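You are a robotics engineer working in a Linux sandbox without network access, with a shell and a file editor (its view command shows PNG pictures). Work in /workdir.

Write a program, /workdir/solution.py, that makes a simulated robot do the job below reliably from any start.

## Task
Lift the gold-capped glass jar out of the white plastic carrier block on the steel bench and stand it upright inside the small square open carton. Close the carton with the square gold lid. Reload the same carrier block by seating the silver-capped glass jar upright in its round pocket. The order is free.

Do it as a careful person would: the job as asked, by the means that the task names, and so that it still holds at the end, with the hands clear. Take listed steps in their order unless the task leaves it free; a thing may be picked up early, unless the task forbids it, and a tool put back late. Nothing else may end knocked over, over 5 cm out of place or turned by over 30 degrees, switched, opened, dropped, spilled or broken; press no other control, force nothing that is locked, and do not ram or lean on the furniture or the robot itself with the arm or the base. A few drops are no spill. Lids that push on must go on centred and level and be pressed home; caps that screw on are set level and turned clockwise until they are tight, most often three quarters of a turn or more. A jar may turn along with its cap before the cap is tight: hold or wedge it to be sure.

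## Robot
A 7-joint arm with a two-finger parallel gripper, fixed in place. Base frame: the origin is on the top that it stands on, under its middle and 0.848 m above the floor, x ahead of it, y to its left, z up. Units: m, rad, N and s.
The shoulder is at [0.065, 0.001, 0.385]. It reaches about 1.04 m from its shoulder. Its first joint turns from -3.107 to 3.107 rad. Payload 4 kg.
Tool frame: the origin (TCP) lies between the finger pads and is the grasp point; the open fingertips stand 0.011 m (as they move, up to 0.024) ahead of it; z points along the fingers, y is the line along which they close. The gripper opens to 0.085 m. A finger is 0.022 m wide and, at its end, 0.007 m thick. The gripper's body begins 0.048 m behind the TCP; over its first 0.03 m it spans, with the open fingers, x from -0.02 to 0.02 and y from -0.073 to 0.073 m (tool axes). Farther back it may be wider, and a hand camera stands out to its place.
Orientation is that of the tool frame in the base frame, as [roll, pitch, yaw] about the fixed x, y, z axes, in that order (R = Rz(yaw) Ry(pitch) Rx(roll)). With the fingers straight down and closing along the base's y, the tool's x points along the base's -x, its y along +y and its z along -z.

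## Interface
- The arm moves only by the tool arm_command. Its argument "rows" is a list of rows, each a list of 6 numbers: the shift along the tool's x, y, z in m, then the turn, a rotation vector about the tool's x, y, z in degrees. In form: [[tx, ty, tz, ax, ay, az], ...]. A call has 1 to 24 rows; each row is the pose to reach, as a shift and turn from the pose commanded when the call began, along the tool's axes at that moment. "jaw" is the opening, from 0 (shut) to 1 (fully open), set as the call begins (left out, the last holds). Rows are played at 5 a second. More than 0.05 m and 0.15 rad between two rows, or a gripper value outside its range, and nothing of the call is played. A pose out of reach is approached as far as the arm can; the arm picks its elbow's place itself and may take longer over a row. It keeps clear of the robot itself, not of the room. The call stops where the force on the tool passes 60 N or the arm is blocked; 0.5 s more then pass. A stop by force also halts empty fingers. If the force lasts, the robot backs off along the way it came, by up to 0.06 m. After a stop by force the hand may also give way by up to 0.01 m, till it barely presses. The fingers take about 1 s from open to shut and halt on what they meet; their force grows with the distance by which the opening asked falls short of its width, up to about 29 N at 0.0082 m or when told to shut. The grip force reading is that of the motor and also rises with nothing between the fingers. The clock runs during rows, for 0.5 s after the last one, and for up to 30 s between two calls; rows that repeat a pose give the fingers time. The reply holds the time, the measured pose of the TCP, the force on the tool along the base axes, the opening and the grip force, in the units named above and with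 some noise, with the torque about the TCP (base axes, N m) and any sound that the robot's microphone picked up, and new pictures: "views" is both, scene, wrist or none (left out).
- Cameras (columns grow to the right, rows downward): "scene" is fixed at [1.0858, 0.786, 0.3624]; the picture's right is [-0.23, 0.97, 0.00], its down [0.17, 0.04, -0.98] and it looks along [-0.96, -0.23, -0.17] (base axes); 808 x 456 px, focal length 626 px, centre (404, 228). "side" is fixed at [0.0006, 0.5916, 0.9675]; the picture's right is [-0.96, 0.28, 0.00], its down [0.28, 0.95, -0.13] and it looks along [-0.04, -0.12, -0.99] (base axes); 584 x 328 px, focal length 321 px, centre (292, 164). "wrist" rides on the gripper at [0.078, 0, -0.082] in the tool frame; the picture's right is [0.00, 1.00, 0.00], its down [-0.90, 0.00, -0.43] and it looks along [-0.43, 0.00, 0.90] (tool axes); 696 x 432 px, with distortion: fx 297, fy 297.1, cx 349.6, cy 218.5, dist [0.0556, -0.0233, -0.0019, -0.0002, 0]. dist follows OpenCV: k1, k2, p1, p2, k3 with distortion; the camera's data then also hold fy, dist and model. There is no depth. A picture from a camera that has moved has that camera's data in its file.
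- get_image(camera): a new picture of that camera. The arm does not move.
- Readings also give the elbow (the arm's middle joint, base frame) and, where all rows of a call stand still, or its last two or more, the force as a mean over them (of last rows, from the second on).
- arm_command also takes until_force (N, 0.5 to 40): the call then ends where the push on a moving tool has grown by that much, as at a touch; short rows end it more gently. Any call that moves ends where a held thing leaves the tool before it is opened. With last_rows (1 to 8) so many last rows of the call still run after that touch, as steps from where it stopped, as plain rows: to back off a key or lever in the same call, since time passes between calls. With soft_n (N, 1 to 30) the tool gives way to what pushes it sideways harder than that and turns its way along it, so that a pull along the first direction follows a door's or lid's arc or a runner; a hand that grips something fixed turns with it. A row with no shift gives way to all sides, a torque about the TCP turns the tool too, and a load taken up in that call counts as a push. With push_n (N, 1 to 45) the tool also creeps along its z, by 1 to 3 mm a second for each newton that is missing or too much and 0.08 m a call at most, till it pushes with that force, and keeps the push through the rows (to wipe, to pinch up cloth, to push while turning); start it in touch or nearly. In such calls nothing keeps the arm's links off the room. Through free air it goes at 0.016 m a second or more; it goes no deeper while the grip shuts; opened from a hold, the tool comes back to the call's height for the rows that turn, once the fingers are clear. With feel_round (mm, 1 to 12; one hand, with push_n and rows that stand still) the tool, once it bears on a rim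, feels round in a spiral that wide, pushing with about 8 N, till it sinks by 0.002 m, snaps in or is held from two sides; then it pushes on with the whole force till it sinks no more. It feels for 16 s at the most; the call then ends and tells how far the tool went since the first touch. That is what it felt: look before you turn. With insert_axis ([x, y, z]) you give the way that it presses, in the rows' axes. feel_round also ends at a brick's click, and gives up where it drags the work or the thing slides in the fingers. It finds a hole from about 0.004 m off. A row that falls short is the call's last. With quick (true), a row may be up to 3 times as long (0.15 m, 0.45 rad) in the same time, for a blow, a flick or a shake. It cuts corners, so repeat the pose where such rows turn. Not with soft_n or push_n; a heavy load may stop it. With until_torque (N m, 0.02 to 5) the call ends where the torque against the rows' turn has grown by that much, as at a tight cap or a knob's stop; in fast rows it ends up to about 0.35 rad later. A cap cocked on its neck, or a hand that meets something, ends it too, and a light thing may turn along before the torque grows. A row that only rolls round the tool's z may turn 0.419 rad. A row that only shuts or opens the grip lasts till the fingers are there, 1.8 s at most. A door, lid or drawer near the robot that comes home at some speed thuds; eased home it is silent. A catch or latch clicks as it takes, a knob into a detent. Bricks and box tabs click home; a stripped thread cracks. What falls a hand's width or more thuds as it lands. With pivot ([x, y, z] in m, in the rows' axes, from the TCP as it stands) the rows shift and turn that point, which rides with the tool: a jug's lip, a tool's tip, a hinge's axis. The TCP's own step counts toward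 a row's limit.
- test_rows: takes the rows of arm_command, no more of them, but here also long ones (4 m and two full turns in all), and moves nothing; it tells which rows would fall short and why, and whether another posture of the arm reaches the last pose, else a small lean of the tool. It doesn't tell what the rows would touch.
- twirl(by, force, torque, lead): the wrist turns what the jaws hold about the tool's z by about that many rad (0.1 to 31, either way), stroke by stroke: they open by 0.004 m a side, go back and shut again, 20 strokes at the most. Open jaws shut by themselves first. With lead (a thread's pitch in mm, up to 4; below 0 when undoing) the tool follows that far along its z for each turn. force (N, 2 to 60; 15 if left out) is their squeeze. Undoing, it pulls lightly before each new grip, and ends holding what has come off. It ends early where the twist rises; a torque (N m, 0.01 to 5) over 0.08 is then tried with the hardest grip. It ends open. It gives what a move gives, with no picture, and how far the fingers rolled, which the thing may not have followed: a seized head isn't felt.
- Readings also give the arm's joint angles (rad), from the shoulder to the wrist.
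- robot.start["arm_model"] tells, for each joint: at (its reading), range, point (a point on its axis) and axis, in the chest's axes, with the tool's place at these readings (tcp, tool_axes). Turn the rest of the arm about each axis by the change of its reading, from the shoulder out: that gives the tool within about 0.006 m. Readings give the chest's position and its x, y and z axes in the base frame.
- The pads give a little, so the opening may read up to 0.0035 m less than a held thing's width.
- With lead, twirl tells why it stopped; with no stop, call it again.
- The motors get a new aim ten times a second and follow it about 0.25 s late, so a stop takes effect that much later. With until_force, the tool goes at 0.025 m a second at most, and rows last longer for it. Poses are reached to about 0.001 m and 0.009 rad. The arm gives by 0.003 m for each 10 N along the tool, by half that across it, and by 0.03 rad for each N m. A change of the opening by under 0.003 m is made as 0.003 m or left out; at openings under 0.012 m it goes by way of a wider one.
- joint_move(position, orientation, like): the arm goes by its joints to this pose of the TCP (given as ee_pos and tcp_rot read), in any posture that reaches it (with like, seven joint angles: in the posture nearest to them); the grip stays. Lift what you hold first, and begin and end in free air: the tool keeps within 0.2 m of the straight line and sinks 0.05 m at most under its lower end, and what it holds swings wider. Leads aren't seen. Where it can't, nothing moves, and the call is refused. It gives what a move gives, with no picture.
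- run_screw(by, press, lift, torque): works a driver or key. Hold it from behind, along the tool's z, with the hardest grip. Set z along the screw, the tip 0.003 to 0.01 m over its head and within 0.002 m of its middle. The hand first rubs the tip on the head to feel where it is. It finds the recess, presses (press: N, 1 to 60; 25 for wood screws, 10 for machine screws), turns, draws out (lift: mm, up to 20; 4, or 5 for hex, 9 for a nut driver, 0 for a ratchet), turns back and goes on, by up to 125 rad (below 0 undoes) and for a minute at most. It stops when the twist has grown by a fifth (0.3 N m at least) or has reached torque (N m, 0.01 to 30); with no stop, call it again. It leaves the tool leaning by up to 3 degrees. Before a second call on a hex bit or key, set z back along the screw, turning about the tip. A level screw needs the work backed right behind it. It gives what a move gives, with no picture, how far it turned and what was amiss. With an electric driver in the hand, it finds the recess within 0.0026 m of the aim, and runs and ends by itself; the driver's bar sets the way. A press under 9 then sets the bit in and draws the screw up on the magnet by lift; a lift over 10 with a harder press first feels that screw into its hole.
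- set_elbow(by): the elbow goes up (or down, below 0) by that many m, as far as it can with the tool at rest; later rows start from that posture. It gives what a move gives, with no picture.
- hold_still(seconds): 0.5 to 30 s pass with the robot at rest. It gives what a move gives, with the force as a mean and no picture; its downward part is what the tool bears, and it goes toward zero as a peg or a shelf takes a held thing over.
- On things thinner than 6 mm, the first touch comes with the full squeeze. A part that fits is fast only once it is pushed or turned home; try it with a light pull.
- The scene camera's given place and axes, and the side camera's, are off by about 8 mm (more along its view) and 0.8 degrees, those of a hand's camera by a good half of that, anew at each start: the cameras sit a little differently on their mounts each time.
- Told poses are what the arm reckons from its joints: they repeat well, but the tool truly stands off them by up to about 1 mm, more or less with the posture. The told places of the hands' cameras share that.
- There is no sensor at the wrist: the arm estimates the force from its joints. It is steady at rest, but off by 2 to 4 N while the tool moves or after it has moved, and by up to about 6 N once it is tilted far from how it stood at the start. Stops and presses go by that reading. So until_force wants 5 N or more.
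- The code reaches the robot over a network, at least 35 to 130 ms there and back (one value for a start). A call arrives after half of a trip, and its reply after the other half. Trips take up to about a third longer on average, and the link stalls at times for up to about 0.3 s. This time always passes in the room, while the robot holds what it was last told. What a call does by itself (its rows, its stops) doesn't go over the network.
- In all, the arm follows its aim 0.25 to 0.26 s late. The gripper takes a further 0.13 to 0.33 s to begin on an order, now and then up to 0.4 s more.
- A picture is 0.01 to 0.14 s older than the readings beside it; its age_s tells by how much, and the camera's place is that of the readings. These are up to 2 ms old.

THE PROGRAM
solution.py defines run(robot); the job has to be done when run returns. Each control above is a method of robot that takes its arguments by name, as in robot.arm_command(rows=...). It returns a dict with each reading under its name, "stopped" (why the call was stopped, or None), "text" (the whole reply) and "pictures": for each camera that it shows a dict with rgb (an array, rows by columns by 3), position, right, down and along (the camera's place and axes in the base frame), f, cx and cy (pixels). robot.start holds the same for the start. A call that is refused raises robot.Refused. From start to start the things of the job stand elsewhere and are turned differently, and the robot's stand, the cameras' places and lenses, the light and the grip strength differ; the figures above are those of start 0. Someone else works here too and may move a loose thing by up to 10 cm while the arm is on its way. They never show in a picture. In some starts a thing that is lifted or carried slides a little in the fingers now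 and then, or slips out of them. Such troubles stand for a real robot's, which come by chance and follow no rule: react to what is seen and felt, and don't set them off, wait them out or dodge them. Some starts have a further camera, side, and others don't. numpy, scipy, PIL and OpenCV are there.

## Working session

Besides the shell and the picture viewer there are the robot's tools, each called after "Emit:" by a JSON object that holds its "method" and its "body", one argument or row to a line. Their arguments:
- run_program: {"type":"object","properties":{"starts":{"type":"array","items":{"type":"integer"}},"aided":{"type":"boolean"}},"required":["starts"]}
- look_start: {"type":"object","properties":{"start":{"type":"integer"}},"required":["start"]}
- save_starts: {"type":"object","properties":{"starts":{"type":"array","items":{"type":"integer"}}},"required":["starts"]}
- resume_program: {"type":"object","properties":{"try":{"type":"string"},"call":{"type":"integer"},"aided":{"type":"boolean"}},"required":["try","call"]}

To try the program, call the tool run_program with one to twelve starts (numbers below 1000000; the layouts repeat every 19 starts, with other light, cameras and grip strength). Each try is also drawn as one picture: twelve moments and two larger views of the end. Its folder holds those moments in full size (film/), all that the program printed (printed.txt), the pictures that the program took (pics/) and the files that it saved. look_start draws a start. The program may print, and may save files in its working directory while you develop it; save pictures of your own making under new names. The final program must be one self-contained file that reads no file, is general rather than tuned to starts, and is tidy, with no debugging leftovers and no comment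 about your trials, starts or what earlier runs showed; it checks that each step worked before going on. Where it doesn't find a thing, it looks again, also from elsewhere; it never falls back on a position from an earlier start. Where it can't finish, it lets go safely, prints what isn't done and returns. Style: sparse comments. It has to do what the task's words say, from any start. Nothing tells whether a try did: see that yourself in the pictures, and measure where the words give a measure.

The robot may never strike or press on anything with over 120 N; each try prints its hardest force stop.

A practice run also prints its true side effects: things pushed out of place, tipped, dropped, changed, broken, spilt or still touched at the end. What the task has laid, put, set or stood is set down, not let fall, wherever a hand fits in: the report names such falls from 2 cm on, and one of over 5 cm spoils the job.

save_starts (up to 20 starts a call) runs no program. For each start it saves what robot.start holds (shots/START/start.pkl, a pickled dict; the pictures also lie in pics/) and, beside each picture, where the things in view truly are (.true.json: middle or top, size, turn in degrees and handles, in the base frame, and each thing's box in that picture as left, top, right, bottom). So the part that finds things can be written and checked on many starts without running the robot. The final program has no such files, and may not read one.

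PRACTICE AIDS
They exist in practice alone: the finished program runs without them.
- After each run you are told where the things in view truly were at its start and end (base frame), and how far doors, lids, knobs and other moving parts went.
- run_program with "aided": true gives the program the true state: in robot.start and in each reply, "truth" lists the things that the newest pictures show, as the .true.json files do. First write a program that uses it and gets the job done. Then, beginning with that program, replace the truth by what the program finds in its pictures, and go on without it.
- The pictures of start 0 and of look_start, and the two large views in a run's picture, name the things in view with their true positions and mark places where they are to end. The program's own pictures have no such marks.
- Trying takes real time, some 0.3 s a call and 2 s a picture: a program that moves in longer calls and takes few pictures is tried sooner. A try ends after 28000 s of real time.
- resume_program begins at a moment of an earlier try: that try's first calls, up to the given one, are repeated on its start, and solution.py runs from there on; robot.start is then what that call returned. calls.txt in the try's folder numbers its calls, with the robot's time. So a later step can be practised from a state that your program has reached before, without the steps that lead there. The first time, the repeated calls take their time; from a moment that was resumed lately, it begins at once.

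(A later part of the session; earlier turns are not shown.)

```bash
cd /workdir; ls runs | tail -8; ls runs/032_start215; cat runs/032_start215/log.txt | head -40; cat runs/032_start215/printed.txt | head -30; cat runs/032_start215/calls.txt | head -20
```

```text
030_start196
031_start102
031_start105
031_start196
032_start209
032_start211
032_start215
032_start220
calls.pkl
calls.txt
film
film.png
log.txt
pics
printed.txt
solution.py
  1   STOP stopped in row 2: the arm was blocked (arm near the robot's body); the commanded pose is now the measured one [-0.0636  0.455   0.3003] [0.0, 0.6, 0.0] 
  1   play [-0.0631  0.4548  0.47  ] [  -0.5    0.2 -169.7] [0.0, 0.6, 0.0] 0.0852 0.0 
  1 SETBACK the arm was stopped on its way
  2   STOP stopped in row 2: the arm was blocked (arm near the robot's body); the commanded pose is now the measured one [-0.0634  0.4548  0.3187] [0.1, 0.0, 0.9] 
  2   play [-0.0636  0.455   0.3303] [  0.2  -0.2 -11.6] [0.1, 0.0, 0.9] 0.0852 0.0 
  2 SETBACK the arm was stopped on its way
  3   STOP stopped in row 2: the arm was blocked (arm near the robot's body); the commanded pose is now the measured one [-0.0634  0.4547  0.3182] [-0.5, 1.5, 2.4] 
  3   play [-0.0634  0.4548  0.3487] [  0.   -0.1 -30.5] [-0.5, 1.5, 2.4] 0.0852 0.0 
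  3 SETBACK the arm was stopped on its way
  4   play [-0.0634  0.4547  0.3482] [0.6 0.2 0.2] [-1.2, 1.0, 0.8] 0.0852 0.0 
  5   STOP stopped in row 1: the arm was blocked (arm near the robot's body); the commanded pose is now the measured one [-0.063   0.4548  0.3479] [-1.0, 0.1, 0.9] 
  5   play [-0.0634  0.4547  0.47  ] [   0.4    0.1 -122.1] [-1.0, 0.1, 0.9] 0.0852 0.1 
  5 SETBACK the arm was stopped on its way
  6   STOP stopped in row 2: the arm was blocked (arm near the robot's body); the commanded pose is now the measured one [-0.0628  0.4544  0.3515] [-0.3, 0.3, 0.1] 
  6   play [-0.063   0.4548  0.3779] [  0.2  -0.4 -26.4] [-0.3, 0.3, 0.1] 0.0852 0.0 
  6 SETBACK the arm was stopped on its way
  7   STOP stopped in row 1: the arm was blocked (arm near the robot's body); the commanded pose is now the measured one [-0.0628  0.4543  0.3519] [-1.1, 0.4, 0.8] 
  7   play [-0.0628  0.4544  0.3815] [  0.   -0.1 -29.6] [-1.1, 0.4, 0.8] 0.0852 0.0 
  7 SETBACK the arm was stopped on its way
  8   STOP stopped in row 2: the arm was blocked (arm near the robot's body); the commanded pose is now the measured one [-0.0628  0.4545  0.3543] [-0.7, -0.1, 0.8] 
  8   play [-0.0628  0.4543  0.3819] [  0.    0.2 -27.6] [-0.7, -0.1, 0.8] 0.0852 0.0 
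  8 SETBACK the arm was stopped on its way
  9   STOP stopped in row 1: the arm was blocked (arm near the robot's body); the commanded pose is now the measured one [-0.0627  0.4545  0.3542] [-0.4, 0.6, 0.3] 
  9   play [-0.0628  0.4545  0.3843] [  0.1   0.  -30.1] [-0.4, 0.6, 0.3] 0.0852 0.1 
  9 SETBACK the arm was stopped on its way
 10   STOP stopped in row 1: the arm was blocked (arm near the robot's body); the commanded pose is now the measured one [-0.0628  0.4543  0.3552] [0.4, 0.5, 0.9] 
 10   play [-0.0627  0.4545  0.3842] [ -0.1  -0.2 -29. ] [0.4, 0.5, 0.9] 0.0852 0.1 
 10 SETBACK the arm was stopped on its way
 11   play [-0.0628  0.4543  0.3852] [ 0.   0.  -0.7] [-1.2, 0.8, 0.6] 0.0852 0.1 
Not done: the gold-capped jar is not confirmed in its place at the carton.
Not done: the silver-capped jar is not confirmed in its place at the carrier block.
Not done: the lid is not confirmed in its place at the carton.
1 2.6 s arm_command
2 3.7 s arm_command
3 4.5 s arm_command
4 5.5 s arm_command
5 6.2 s arm_command
6 7.1 s arm_command
7 7.9 s arm_command
8 8.8 s arm_command
9 9.6 s arm_command
10 10.4 s arm_command
11 11.2 s arm_command
```

```bash
cd /workdir; cat src/a_base.py src/c_arm.py
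```

```text
"""Packs the gold-capped jar in its carton, closes it, and reloads the carrier with the silver-capped jar."""
import cv2
import numpy as np
from scipy import fft, ndimage
from scipy.optimize import least_squares
from scipy.spatial.transform import Rotation

rad = np.radians
UP = np.array([0.0, 0.0, 1.0])
SHOULDER = np.array([0.06, 0.0, 0.385])
UPPER_ARM, FOREARM, HAND, JAW = 0.4208, 0.3144, 0.3095, 0.085
# The robot's own mast and base plate, as blocks for clearance().
MAST = (-0.053, 0.19, 0, 0, 0, 0.035, 2.0)
PLATE = (0.02, 0.05, 0, 0.12, 0.18, 0, 0.1)
# Joints 2 to 7 with the hand above the shoulder, and with it well above the bench.
FOLDED, UNFOLDED = (-1.0, 0, 1.7, 0, 1.9, 0), (0.1, 0, 1.6, 0, 1.0, 0)

JAR_R, JAR_H, CAP_H = 0.028, 0.049, 0.021
BOX_W, BOX_H, BOX_FLOOR = 0.068, 0.054, 0.003
LID_W, LID_H, LID_SEATED = 0.077, 0.016, 0.058
COLLAR_R, COLLAR_H, POCKET_FLOOR, JAR_SEATED = 0.0405, 0.089, 0.062, 0.111
BASE_L, BASE_W, BASE_H = 0.147, 0.111, 0.038

# ---------------------------------------------------------------- geometry


def unit(az):
    return np.stack([np.cos(az), np.sin(az), np.zeros(np.shape(az))], -1)


def wrap(a, period):
    return (a + period / 2) % period - period / 2


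def turn(vec):
    return cv2.Rodrigues(np.array(vec, float))[0]


def radial(p):
    p = np.asarray(p)
    return np.arctan2(p[..., 1] - SHOULDER[1], p[..., 0] - SHOULDER[0])


def at(p, z):
    return np.array([p[0], p[1], z])


def apart(p, q):
    return np.linalg.norm(p[..., :2] - q[..., :2], axis=-1)


def excess(value, limit):
    return np.maximum(value - limit, 0)


def frame(az, tilt):
    """Tool axes: fingers leaning by tilt towards az, closing level, camera on the az side."""
    z = np.sin(tilt) * unit(az) - np.cos(tilt) * UP
    x = np.cos(tilt) * unit(az) + np.sin(tilt) * UP
    return np.c_[x, np.cross(z, x), z]


def fingertip(width):
    return np.interp(width, [0, 0.03, 0.056, 0.077, 0.085], [0.0242, 0.0236, 0.0199, 0.014, 0.0109])


def circle(r, z, n, arc=np.pi):
    a = (np.arange(n // 2) + 0.5) / (n // 2) * arc - arc / 2
    normal = unit(np.r_[a, a + np.pi])
    return normal * r + z * UP, normal


def rectangle(length, width, z, n, part=0.85):
    points, normals = [], []
    for k in range(4):
        out, side = (length, width) if k % 2 == 0 else (width, length)
        for t in np.linspace(-part, part, n // 4):
            points.append(unit(k * np.pi / 2) * out / 2 + unit((k + 1) * np.pi / 2) * t * side / 2 + z * UP)
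            normals.append(unit(k * np.pi / 2))
    return np.array(points), np.array(normals)


class Pose:
    """A place with its axes, or an array of them."""

    def __init__(self, p, axes=np.eye(3)):
        self.p, self.axes = np.asarray(p, float), np.asarray(axes, float)

    def __matmul__(self, other):
        return Pose(self.p + (self.axes @ other.p[..., None])[..., 0], self.axes @ other.axes)

    def __getitem__(self, index):
        p, axes = np.broadcast_arrays(self.p[..., None], self.axes)
        return Pose(p[..., 0][index], axes[index])

    @property
    def ahead(self):
        return np.cross(UP, self.axes[..., 1])

    @property
    def lean(self):
        return np.arccos(np.clip(self.axes[..., 2, 2], -1, 1))

    def inverse(self):
        return Pose(-self.p @ self.axes, self.axes.T)

    def points(self, local):
        return self.p[..., None, :] + local @ self.axes.swapaxes(-1, -2)

    def shifted(self, shift):
        return Pose(self.p + shift, self.axes)

    def raised(self, by):
        return self.shifted(np.multiply.outer(by, UP))

    def towards(self, goal, step):
        """Evenly spaced poses on the straight way to the goal."""
        spin = Rotation.from_matrix(goal.axes @ self.axes.T).as_rotvec()
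        n = int(np.ceil(max(step, np.linalg.norm(goal.p - self.p), np.linalg.norm(spin) / 3) / step))
        return [Pose(self.p + f * (goal.p - self.p), turn(f * spin) @ self.axes) for f in np.arange(1, n + 1) / n]


def standing(top, yaw=0.0):
    return Pose(top, turn(yaw * UP))


def stack(poses):
    return Pose([q.p for q in poses], [q.axes for q in poses])


def distance(points, blocks):
    """Signed distance from upright blocks (x, y, yaw, half length, half width, rounding, height)."""
    gap = np.ones(points.shape[:-1])
    for x, y, yaw, length, width, rounding, height in blocks:
        q = np.abs((points - [x, y, 0]) @ turn(yaw * UP))[..., :2] - [length, width]
        side = np.linalg.norm(excess(q, 0), axis=-1) + np.minimum(q.max(-1), 0) - rounding
        above = points[..., 2] - height
        gap = np.minimum(gap, np.hypot(excess(side, 0), excess(above, 0)) + np.minimum(np.maximum(side, above), 0))
    return gap


def clearance(pose, spheres, blocks):
    return (distance(pose.points(spheres[:, :3]), blocks) - spheres[:, 3]).min(-1)


def lowest(pose, spheres):
    return (pose.points(spheres[:, :3])[..., 2] - spheres[:, 3]).min(-1)


def outside(points, corners):
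    """How far points lie outside the area that the corners span, seen from above."""
    ways = circle(1, 0, 36)[1].T
    return (points @ ways - (np.array(corners) @ ways).max(0)).max(-1)
from b_see import *  # build: drop

# ---------------------------------------------------------------- the arm


class Setback(Exception):
    """A step did not go as it should."""


class Slipped(Setback):
    """The held thing has left the fingers."""


class Declined(Setback):
    """The robot has refused a call, and nothing has moved."""


def wrist(hand):
    return hand.p - HAND * hand.axes[..., 2]


def strain(hand):
    """Grows as the wrist comes too far from the shoulder or too near, or bends too much; infinite out of reach."""
    way = wrist(hand) - SHOULDER
    d = np.linalg.norm(way, axis=-1)
    inner = np.arccos(np.clip((d ** 2 + FOREARM ** 2 - UPPER_ARM ** 2) / (2 * d * FOREARM), -1, 1))
    pitch = (np.arcsin(way[..., 2] / d) - inner)[..., None]
    forearm = np.cos(pitch) * unit(radial(wrist(hand))) + np.sin(pitch) * UP
    bend = np.arccos(np.clip(np.sum(forearm * hand.axes[..., 2], -1), -1, 1))
    return np.where((d > 0.729) | (d < 0.26) | (bend > 1.95), np.inf,
                    40 * excess(d, 0.7) + 10 * excess(0.34, d) + 3 * excess(bend, 1.7))


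def hand_spheres(width):
    tip, y = fingertip(width), width / 2
    finger = [(0.007, y + 0.0035, tip - 0.004, 0.004), (-0.007, y + 0.0035, tip - 0.004, 0.004),
              (0, y + 0.005, tip - 0.016, 0.011), (0, y + 0.009, tip - 0.032, 0.014),
              (0, max(y + 0.01, 0.03), -0.045, 0.024), (0, 0.048, -0.07, 0.025)]
    body = [(0, 0, -0.085, 0.04), (0, 0, -0.12, 0.043), (0, 0, -0.16, 0.047), (0, 0, -0.2, 0.048),
            (0, 0, -0.25, 0.05), (0, 0, -0.31, 0.055), (0.078, 0, -0.095, 0.032), (0.055, 0, -0.17, 0.045),
            (-0.038, 0, -0.1, 0.021)]
    return np.array([(x, side * y, z, r) for x, y, z, r in finger for side in (-1, 1)] + body)


class Arm:
    """pose is where the hand is meant to be, aim what the robot's rows count from, and hand what it reads."""

    def __init__(self, robot):
        self.robot, self.reply = robot, robot.start
        self.model = {name: np.array(value) for name, value in robot.start['arm_model'].items()}
        self.mount = np.zeros(6)
        self.pose = self.aim = self.hand

    @property
    def hand(self):
        return Pose(self.reply['ee_pos'], Rotation.from_euler('xyz', self.reply['tcp_rot']).as_matrix())

    @property
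    def angles(self):
        return np.array(self.reply['joint angles'])

    @property
    def width(self):
        return self.reply['width']

    def chain(self, angles):
        """The places of the joints and the hand's pose at these angles."""
        model = self.model
        points, axes = np.vstack([model['point'], model['tcp']]), model['tool_axes'].T
        for k in reversed(range(len(angles))):
            spin = turn(model['axis'][k] * (angles[k] - model['at'][k]))
            points[k + 1:] = points[k] + (points[k + 1:] - points[k]) @ spin.T
            axes = spin @ axes
        points += self.reply['chest position']
        return points[:-1], Pose(points[-1], axes)

    def posture(self, goal):
        """Joint angles for the pose: elbow up, clear of the mast, and the wrist far from its limits."""
        def errors(angles):
            joints, hand = self.chain(angles)
            links = np.linspace(joints[[1, 3]], joints[[3, 5]], 9).reshape(-1, 3)
            return np.r_[(hand.p - goal.p) / 0.001, (hand.axes - goal.axes).ravel() / 0.01,
                         angles[2::2] * [1, 0.3, 0.3], 0.2 * (angles - self.angles)[4:],
                         excess(0.115, apart(links, np.array(MAST))) / 0.01]

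        facing = min(radial(wrist(goal)), radial(MAST) - 0.6)
        fits = [least_squares(errors, [facing, 1, 0, 1.2, 0, bend, 0], bounds=0.97 * self.model['range'].T, ftol=1e-3)
                for bend in (0.8, -0.8)]
        return min(fits, key=lambda fit: fit.cost).x

    def call(self, control, **arguments):
        """Tells whether the arm was stopped on its way."""
        try:
            self.reply = getattr(self.robot, control)(**arguments)
        except self.robot.Refused as refusal:
            raise Declined(f'the robot refused a move ({refusal})') from refusal
        self.pose = self.aim = self.hand
        stop = self.reply['stopped'] or ''
        if stop: note('  STOP', stop[:110], self.hand.p, self.reply['force'], self.reply.get('sound', ''))  # dev
        if 'left the tool' in stop:
            raise Slipped('it slipped out of the fingers')
        return bool(stop)

    def play(self, poses, **options):
        steps = self.aim.inverse() @ stack(poses)
        rows = np.c_[steps.p, Rotation.from_matrix(steps.axes).as_rotvec(degrees=True)].tolist()
        stopped, goal, hand = self.call('arm_command', rows=rows, **options), poses[-1], self.hand
        note('  play', goal.p, (hand.p - goal.p) * 1e3, self.reply['force'], self.width, self.reply['gripper_force'], self.reply.get('sound', ''))  # dev
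        if not stopped and np.linalg.norm(goal.p - hand.p) < 0.003:
            spin = Rotation.from_matrix(goal.axes @ hand.axes.T).as_rotvec()
            self.pose, self.aim = goal, Pose((hand.p + goal.p) / 2, turn(spin / 2) @ hand.axes)
        return stopped

    def move(self, goal, step=0.02, rest=0):
        """Goes straight to the goal."""
        for _ in range(4):
            if self.play((self.pose.towards(goal, step) + [goal] * rest)[:24]):
                raise Setback('the arm was stopped on its way')
            if np.linalg.norm(self.hand.p - goal.p) < 0.003 and np.abs(self.hand.axes - goal.axes).max() < 0.03:
                return
        raise Setback('the arm did not get there')

    def rise(self, z):
        """Goes straight up to that height, or as far as the arm reaches."""
        lifts = np.arange(z - self.pose.p[2], 0.005, -0.01)
        lifts = lifts[strain(self.pose.raised(lifts)) < 1]
        if len(lifts):
            self.move(self.pose.raised(lifts[0]), 0.03)

    def route(self, angles):
        """Joint angles on the way to these; every fifth is a stop, since longer joint moves stray from the line."""
        stops = int(np.abs(angles - self.angles).max() / 0.33) + 1
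        return np.linspace(self.angles, angles, 5 * stops + 1)

    def follow(self, route, hands):
        """Goes by the joints, which keeps the elbow up; straight where the robot finds no such way."""
        for k in range(5, len(route), 5):
            hand = hands[k]
            try:
                if self.call('joint_move', position=hand.p.tolist(), like=route[k].tolist(),
                             orientation=Rotation.from_matrix(hand.axes).as_euler('xyz').tolist()):
                    raise Setback('the arm was stopped on its way')
            except Declined:
                note('  declined')  # dev
                self.move(hand)
        note('  follow', len(route) // 5, self.hand.p, np.round(self.angles, 2), np.abs(self.angles - route[-1]).max().round(2), self.reply['time_s'])  # dev

    def swing(self, angles):
        route = self.route(angles)
        self.follow(route, [self.chain(q)[1] for q in route])

    def pass_mast(self, bearing):
        """If the robot's mast stands between the arm and that direction, folds the arm back to get past it."""
        facing = self.angles[0]
        if facing > radial(MAST) > bearing:
            for angles in ([facing, *FOLDED], [bearing - 0.3, *FOLDED], [bearing - 0.3, *UNFOLDED]):
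                self.swing(np.array(angles))

    def stay(self, rows, **options):
        """Keeps still; gives the force on the tool."""
        before = self.pose, self.aim
        if not self.call('arm_command', rows=[[0.0] * 6] * rows, **options):
            self.pose, self.aim = before
        return np.array(self.reply.get('mean force', self.reply['force']))

    def feel(self, goal, force):
        """Moves slowly until something pushes back; gives the distance left to the goal."""
        way = goal.p - self.pose.p
        way /= np.linalg.norm(way) + 1e-9
        idle = self.stay(2)
        for _ in range(5):
            poses = self.pose.towards(goal, 0.004)[:24]
            stopped = self.play(poses, until_force=force)
            if not stopped:
                self.pose = self.aim = poses[-1]
            left = (goal.p - self.hand.p) @ way
            if left < 0.001 or (not stopped and len(poses) < 24):
                break
            if stopped and (idle - self.stay(2)) @ way > 0.4 * force:
                break
        return max(left, 0)

    def wiggle(self):
        """Presses down lightly and feels round until what is held sinks in."""
        self.call('arm_command', rows=[[0.0] * 6] * 3, push_n=9, feel_round=3,
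                  insert_axis=(-UP @ self.aim.axes).tolist())
        note('  wiggle', self.reply['text'][-300:].replace('\n', '; '), self.hand.p)  # dev

    def jaw(self, width):
        self.stay(1, jaw=float(min(width / JAW, 1)))
        note('  jaw', width, self.width, self.reply['gripper_force'])  # dev

    def squeeze(self):
        """The grip force, averaged against its noise."""
        forces = [self.reply['gripper_force']]
        for _ in range(2):
            self.stay(1)
            forces.append(self.reply['gripper_force'])
        note('  squeeze', forces)  # dev
        return np.mean(forces)

    def look(self):
        self.stay(2, views='wrist')
        view = View(self.reply['pictures']['wrist'], self.mount)
        view.hide_fingers(self.hand, self.width)
        return view
```

```bash
cd /workdir; cat src/d_bench.py
```

```text
from c_arm import *  # build: drop

# ---------------------------------------------------------------- what stands where


class Thing:
    """pose is that of the middle of its top; while it is not found, that is where to look first.
    home is where it was first seen, seat the thing that it sits in or on."""

    def __init__(self, name, shape, z, solid=None):
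        self.name, self.shape, self.solid = name, shape, solid
        self.pose, self.home, self.seat = Pose(z * UP), None, None
        self.found = self.checked = False
        self.sightings, self.tries, self.searches = [], 0, 0
        self.turns = stack([standing(0 * UP, a) for a in np.arange(0, 6.28, shape.period or rad(10))])

    @property
    def top(self):
        return self.pose.p

    @property
    def z(self):
        return self.pose.p[2]

    @property
    def yaw(self):
        return np.arctan2(self.pose.axes[1, 0], self.pose.axes[0, 0])

    @property
    def upright(self):
        return self.pose.lean < 0.01


def in_a_row(sighting):
    """Whether a box has a twin right beside it, as the cells of a tray have."""
    twins = [s for s in sighting.view.find(BOX, sighting.z, sighting.top, 0.075, 5) if s.score > 0.5 and s.share > 0.6]
    offsets = [np.sort(np.abs((s.top - sighting.top) @ turn(sighting.yaw * UP))) for s in twins]
    return any(across < 0.006 and along > 0.05 for _, across, along in offsets)


def credible(sighting, share):
    shape, reach = sighting.shape, np.linalg.norm(sighting.local)
    return (sighting.score > (0.8 if shape is LID else 0.62) and sighting.share > share
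            and abs(sighting.height - sighting.z) < 0.005 + 0.1 * reach ** 2
            and (shape is not LID or sighting.tint(0.005, 0.03) > sighting.tint(0.07, 0.09) + 15))


def crossing(sightings):
    """The point nearest to the sightings' rays, and how far it lies from them."""
    rays = [s.view.axes @ s.local / np.linalg.norm(s.local) for s in sightings]
    across = [np.eye(3) - np.outer(r, r) for r in rays]
    point = np.linalg.lstsq(np.vstack(across), np.concatenate([a @ s.view.eye for a, s in zip(across, sightings)]),
                            rcond=None)[0]
    return point, max(np.linalg.norm(a @ (point - s.view.eye)) for a, s in zip(across, sightings))


def ring(inner, outer):
    return np.vstack([circle(r, 0, 60)[0] for r in np.linspace(inner, outer, 11)])


def rank(views, shape, z):
    """Groups of sightings in several wide views that may be one lone thing of that shape, the likeliest first."""
    found = [v.find(shape, z, v.cast((v.picture['cx'], 0.8 * v.picture['cy']), z), 0.42, 16 if shape is CAP else 8)
             for v in views]
    found = [[s for s in f if s.score > 0.5 and s.share > 0.5 and apart(s.top, SHOULDER) < 1.05] for f in found]
    around, ranked = ring(shape.size + 0.008, shape.size + 0.028), []
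    for seed in sum(found, []):
        group = [max(near, key=lambda s: s.score) for f in found
                 if (near := [s for s in f if apart(s.top, seed.top) < 0.015])]
        if any(set(group) & set(other) for _, other in ranked):
            continue
        point, miss = crossing(group) if len(group) > 1 else (at(seed.top, z + 0.02), 0)
        merit = np.mean([s.score - 0.6 * s.view.busy(at(s.top, 0.6 * z) + around) for s in group])
        ranked.append((merit - 8 * abs(point[2] - z) - 20 * miss, group))
    ranked.sort(key=lambda r: -r[0])
    note('rank', z, [(round(m, 2), len(g), g[-1].top[:2].round(3).tolist()) for m, g in ranked[:3]])  # dev
    return [group for merit, group in ranked[:3] if merit > max(0.4, ranked[0][0] - 0.15)]


def novelties(before, after, around):
    """Places where the later views show edges that the earlier ones did not, the nearest first."""
    line = np.linspace(-0.4, 0.4, 201)
    grid = at(around, 0.03) + np.stack(np.meshgrid(line, line, [0], indexing='ij'), -1)[:, :, 0]
    total, weight = 0, 0.5
    for old, new in zip(before, after):
        was, now = (np.minimum(np.linalg.norm(v.slopes, axis=2), 6) for v in (old, new))
        free = sample(new.free, new.project(grid)) * sample(old.free, old.project(grid))
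        fresh = sample(now, new.project(grid)) - sample(ndimage.maximum_filter(was, 5), old.project(grid))
        total, weight = total + free * excess(fresh, 0.5), weight + free
    change = ndimage.gaussian_filter(total / weight, 6)
    peaks = grid[(change == ndimage.maximum_filter(change, 21)) & (change > 0.08)]
    return sorted(peaks, key=lambda p: apart(p, around))


def lid_bearing(pictures):
    """The direction in which the fixed cameras show the gold lid, if they do."""
    found = []
    for picture in pictures.values():
        view = View(picture)
        mask = (view.yellow > np.median(view.yellow) + 20).astype(np.uint8)
        _, _, stats, middles = cv2.connectedComponentsWithStats(mask)
        for k in np.argsort(-stats[:, 4])[1:10]:
            spot = view.cast(middles[k], LID_H / 2)
            if stats[k, 4] > 60 and 0.25 < apart(spot, SHOULDER) < 1.1:
                found += [s for s in view.find(LID, LID_H, spot, 0.06, 2) if s.score > 0.6 and s.share > 0.8]
    return radial(max(found, key=lambda s: s.score).top) if found else None


class Bench:
    """Keeps track of the things, and moves the hand among them."""

    def __init__(self, robot):
        self.arm = Arm(robot)
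        self.carrier = Thing('carrier block', LOADED_CARRIER, COLLAR_H)
        self.carton = Thing('carton', EMPTY_BOX, BOX_H)
        self.lid = Thing('lid', LID, LID_H, lid_solid())
        self.gold = Thing('gold-capped jar', CAP, JAR_SEATED, jar_solid())
        self.silver = Thing('silver-capped jar', CAP, JAR_H, jar_solid())
        self.things = (self.lid, self.carton, self.carrier, self.gold, self.silver)
        self.gold.seat, self.gold.checked = self.carrier, True
        self.groups, self.first, self.wide, self.view, self.held = [], [], [], None, None
        self.bearing = lid_bearing(robot.start['pictures'])
        if self.bearing is None:
            self.bearing = radial(self.arm.hand.p)

    def put(self, thing, pose, seat=None, found=True):
        thing.pose, thing.seat, thing.found, thing.checked, thing.sightings = pose, seat, found, False, []
        seats = (self.gold.seat, self.silver.seat)
        self.carton.shape = BOX if self.carton in seats else EMPTY_BOX
        self.carrier.shape = LOADED_CARRIER if self.carrier in seats else EMPTY_CARRIER

    def lose(self, thing, why):
        self.put(thing, thing.pose, found=False)
        return Setback(f'the {thing.name} {why}')

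    def seated(self, thing, target):
        z = JAR_SEATED if target is self.carrier else LID_SEATED if thing is self.lid else JAR_H + BOX_FLOOR
        return standing(at(target.top, z), target.yaw)

    def homes(self):
        return [t.home for t in self.things if t.home is not None]

    def blocks(self, *without):
        out = [MAST, PLATE]
        for t in self.things:
            if not t.found or t in without or (self.held and t is self.held.thing):
                continue
            x, y, z = t.top
            if not t.upright:
                hull = t.pose.points(t.solid.hull)
                out.append((*hull.mean(0)[:2], 0, 0, 0, apart(hull, hull.mean(0)).max(), hull[:, 2].max()))
            elif t is self.carrier:
                out += [(x, y, t.yaw, BASE_L / 2, BASE_W / 2, 0, BASE_H + 0.003), (x, y, 0, 0, 0, COLLAR_R, z)]
            elif t.shape is CAP:
                out.append((x, y, 0, 0, 0, JAR_R, z))
            else:
                half = (LID_W if t is self.lid else BOX_W) / 2
                out.append((x, y, t.yaw, half, half, 0, z))
        return out

    def walls(self):
        """The blocks, but with the carton and the pocket hollow."""
        carton, carrier, out = self.carton, self.carrier, self.blocks(self.carton, self.carrier)
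        if carton.found:
            out += [(*(carton.top + (BOX_W / 2 - 0.0015) * unit(a))[:2], a, 0.0015, BOX_W / 2, 0, BOX_H)
                    for a in carton.yaw + np.arange(4) * np.pi / 2]
        if carrier.found:
            x, y, _ = carrier.top
            out += [(x, y, carrier.yaw, BASE_L / 2, BASE_W / 2, 0, BASE_H), (x, y, 0, 0, 0, COLLAR_R, POCKET_FLOOR)]
            out += [(x, y, 0, 0, 0, 0.005, z) for x, y, z in carrier.pose.points(circle(0.035, 0, 10, rad(100))[0])]
        return out

    def spheres(self):
        hand = hand_spheres(self.arm.width)
        return np.vstack([hand, self.held.spheres()]) if self.held else hand

    def effort(self, hands, width, *without):
        """How awkward these poses are: reach, room for the hand, and a wrist that strays from the things' area."""
        spheres = hand_spheres(width)
        gap = clearance(hands, spheres, self.blocks(*without))
        swing = np.arccos(np.clip(np.sum(hands.ahead * unit(radial(hands.p)), -1), -1, 1))
        tilt = np.pi - hands.lean
        cost = (np.maximum(strain(hands), strain(hands.raised(0.05))) + 0.5 * swing ** 2 + 0.3 * tilt
                + 100 * excess(0.02, gap) + 60 * excess(outside(wrist(hands), [SHOULDER] + self.homes()), 0.15))
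        return np.where((gap < 0.002) | (lowest(hands, spheres) < 0.001) | (tilt > rad(71)), np.inf, cost)

    def travel(self, goal):
        """Goes to the goal by the lowest way that is clear: up, across and down."""
        arm, spheres, blocks = self.arm, self.spheres(), self.blocks()
        here = arm.pose
        near = apart(here.p, goal.p) < 0.14 and np.abs(here.axes - goal.axes).max() < 0.2
        if near:
            way, ends = stack([here] + here.towards(goal, 0.005)), stack([here, goal])
            margin = min(0.012, clearance(ends, spheres, blocks).min() - 0.002)
            floor = min(0.04, lowest(ends, spheres).min() - 0.002)
        else:
            route = arm.route(arm.posture(goal))
            way, margin, floor = stack([arm.chain(q)[1] for q in route[:-1]] + [goal]), 0.025, 0.065
        lifts = np.mgrid[0:0.2:0.01, 0:0.2:0.01].reshape(2, -1).T
        ways = way.raised(np.linspace(*lifts.T, len(way.p)).T)
        faults = (excess(margin, clearance(ways, spheres, blocks)) + excess(floor, lowest(ways, spheres))
                  + 0.001 * np.isinf(strain(ways)))
        k = np.argmin(lifts.sum(1) + 100 * faults.sum(1))
        note('travel', near, lifts[k], round(faults[k].sum(), 3))  # dev
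        if lifts[k, 0]:
            arm.move(here.raised(lifts[k, 0]))
        if not near:
            arm.follow(route, ways[k])
        elif lifts[k, 1]:
            arm.move(ways[k][-1])
        arm.move(goal, 0.012, rest=1)

    def look(self):
        self.view = self.arm.look()
        if self.held:
            self.held.check(self.view)
        return self.view

    def vantage(self, thing, near, lift):
        """A clear pose, turned like near and close to it, from which the hand's camera sees the thing."""
        back, side, up = np.mgrid[-0.04:0.241:0.02, -0.12:0.121:0.04, lift:lift + 0.221:0.02].reshape(3, -1)
        shifts = np.outer(-back, near.ahead) + np.outer(side, near.axes[:, 1]) + np.outer(up, UP)
        hands = near.shifted(shifts)
        points = thing.pose.points(np.vstack([thing.shape.points[::3], circle(0.75 * thing.shape.size + 0.012, 0, 12)[0]]))
        as_now = self.view.hand.points((points - hands.p[:, None]) @ near.axes)
        hidden = 1 - sample(self.view.free, self.view.project(as_now)).mean(1)
        spheres = self.spheres()
        gap = np.minimum(clearance(hands, spheres, self.blocks()), lowest(hands, spheres) - 0.04)
        cost = (np.linalg.norm(shifts * [1, 1, 2 if self.held else 1], axis=1) + np.abs(side) + 1.5 * hidden
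                + 100 * excess(0.011, gap) + 0.02 * strain(hands))
        if np.isinf(cost.min()):
            raise Setback(f'the {thing.name} is out of reach')
        return hands[cost.argmin()]

    def overhead(self, spot, reach, swing, tilt=rad(15)):
        """A pose, turned about as asked, whose camera is that far from the spot and looks at it."""
        swings, tilts = rad(np.mgrid[-60:61:7.5, 15:66:5].reshape(2, -1))
        hands = Pose(spot, [frame(radial(spot) + s, t) for s, t in zip(swings, tilts)])
        hands = hands @ Pose([0.24 * reach - 0.078, 0, 0.083 - 0.97 * reach])
        cost = self.effort(hands, JAW) + 2 * (np.abs(swings - swing) + np.abs(tilts - tilt))
        if np.isinf(cost.min()):
            raise Setback('a place to look at is out of reach')
        return hands[cost.argmin()]

    def sighting(self, thing, radius, share):
        """The upright thing in the newest picture, within that radius of where it was."""
        found = self.view.find(thing.shape, thing.z, thing.top, radius, 2 if radius < 0.02 else 8)
        note('spot', thing.name, radius, [(s.top[:2].round(4).tolist(), round(s.score, 2), round(s.share, 2), round((s.height - s.z) * 1e3, 1)) for s in found[:2]])  # dev
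        others = [t.top for t in self.things if t is not thing and t.shape is thing.shape and t.found]
        for seen in found:
            doubtful = thing is self.carton and not (thing.found and apart(seen.top, thing.top) < 0.012)
            if credible(seen, share) and all(apart(seen.top, p) > 0.03 for p in others):
                if not (doubtful and in_a_row(seen)):
                    return seen
        return None

    def spot(self, thing, radius=0.012, share=0.6):
        """Updates the thing from the newest picture; gives how far it has moved, infinity if it isn't seen."""
        seen = self.sighting(thing, radius, share)
        if not seen:
            return np.inf
        moved = apart(seen.top, thing.top)
        if thing.shape.period:
            moved += abs(wrap(seen.yaw - thing.yaw, thing.shape.period)) * thing.shape.size
        if moved > 0.007:
            thing.sightings = []
            for other in self.things:
                if (other.checked and other.seat is thing) or (thing.checked and thing.seat is other):
                    other.pose, other.sightings = other.pose.shifted(seen.top - thing.top), []
        self.record(thing, [seen])
        return moved

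    def record(self, thing, sightings):
        if not thing.sightings:
            self.groups.append(thing.sightings)
        thing.sightings += sightings
        if not self.held:
            calibrate(self.arm.mount, self.groups[-10:])
        thing.pose = standing(sightings[-1].top, sightings[-1].yaw if thing.shape.period else thing.yaw)

    def observe(self, thing, near, lift=0.0):
        """Finds the upright thing again from close by; gives how far it has moved."""
        for higher, back, radii in ((0, 0, (0.012, 0.13)), (0.14, 0.04, (0.012, 0.15))):
            self.travel(self.vantage(thing, near.shifted(-back * near.ahead), lift + higher))
            self.look()
            for radius in radii:
                if np.isfinite(moved := self.spot(thing, radius)):
                    return moved
        raise self.lose(thing, 'is not where it was')

    def survey(self, bearing):
        """Three wide views of the bench in that direction, from well above everything."""
        self.arm.rise(0.47)
        self.arm.pass_mast(bearing)
        self.wide = []
        for reach, side, swing in ((0.48, 0.12, -10), (0.55, -0.07, 20), (0.65, 0.08, -5)):
            place = at(SHOULDER, 0.47) + reach * unit(bearing) + side * unit(bearing + np.pi / 2)
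            self.arm.swing(self.arm.posture(Pose(place, frame(bearing + rad(swing), rad(28)))))
            self.wide.append(self.look())

    def discover(self, things):
        """Finds these things standing upright anywhere on the bench."""
        bearing = self.bearing
        for offset in (0, 20, -20, 65, -65):
            things = [t for t in things if not t.found]
            if not things:
                break
            self.survey(bearing + rad(offset))
            guesses = {thing: rank(self.wide, thing.shape, thing.z) for thing in things}
            if not self.first and any(guesses.values()):
                self.first, self.bearing = self.wide, bearing + rad(offset)
            for thing in filter(guesses.get, things):
                thing.sightings, thing.found = [], True
                self.record(thing, guesses[thing][0])
            for k, thing in enumerate(filter(guesses.get, things)):
                thing.found = False
                self.verify(thing, guesses[thing], rad(35) * (-1) ** k)
            note('mount', self.arm.mount * 1e3, [(t.name, t.top, np.degrees(t.yaw).round()) for t in self.things])  # dev
        if self.carrier.found and self.gold.home is None:
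            self.gold.pose, self.gold.home, self.gold.found = self.seated(self.gold, self.carrier), self.carrier.top, True

    def verify(self, thing, groups, swing):
        """Looks closely at the places where the thing may stand until it is seen at one."""
        for group in groups:
            thing.pose = standing(group[-1].top, group[-1].yaw)
            for side in (swing, -swing):
                self.travel(self.overhead(thing.top, 0.26, side))
                self.look()
                if any(np.isfinite(self.spot(thing, radius)) for radius in (0.012, 0.13)):
                    thing.found, thing.home = True, thing.top if thing.home is None else thing.home
                    return
            thing.sightings.clear()
            thing.sightings = []

    def examine(self, thing, spot):
        """Looks from three sides for a jar or the lid at rest near the spot; gives a score and a pose."""
        views = []
        for swing, tilt in ((-45, 45), (45, 45), (0, 15)):
            self.travel(self.overhead(at(spot, 0.05), 0.26, rad(swing), rad(tilt)))
            views.append(self.look())
        for target in (self.carton, self.carrier):
            if target.found and apart(target.top, spot) < 0.12:
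                self.spot(target, 0.04)
        score, pose = thing.solid.locate(views, spot, self.walls())
        # Other things' edges can pass for part of a jar.
        crowded = distance(pose.points(thing.solid.hull), self.blocks()).min() < 0.01
        note('examine', thing.name, spot, round(score, 2), crowded, pose.p, np.degrees(pose.lean).round())  # dev
        return score - (0.2 if thing is self.lid else 0.12 * crowded), pose

    def seek(self, thing):
        """Finds a jar or the lid again, where the bench looks changed or where it was last."""
        self.survey(self.bearing)
        spots = [p for p in novelties(self.first, self.wide, thing.top) if apart(p, SHOULDER) < 1.05][:5]
        if apart(thing.top, thing.home) < 0.06:
            spots.insert(0, thing.top)
        note('novel', np.round(spots, 3).tolist())  # dev
        tried, best, pose = [], 0.45, None
        for spot in spots + [thing.top]:
            if best < 0.58 and all(apart(spot, p) > 0.04 for p in tried):
                tried.append(spot)
                best, pose = max((best, pose), self.examine(thing, spot), key=lambda fit: fit[0])
        if pose is None:
            return
        self.put(thing, pose)
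        if pose.lean < rad(7):
            z = thing.solid.height if pose.p[2] < thing.solid.height + 0.004 else pose.p[2]
            self.put(thing, standing(at(pose.p, z), thing.yaw))
            for target in (self.carton, self.carrier):
                seat = self.seated(thing, target)
                if apart(seat.p, pose.p) < 0.007 and abs(seat.p[2] - pose.p[2]) < 0.004:
                    self.put(thing, seat, target)

    def find_all(self):
        missing = [t for t in self.things if not t.found and t.searches < 2]
        for thing in missing:
            thing.searches += 1
        self.discover([t for t in missing if not t.seat and (t.home is None or not t.solid)])
        for thing in missing:
            if not thing.found and thing.solid and thing.home is not None:
                self.seek(thing)
            if thing.found:
                thing.searches = 0
```

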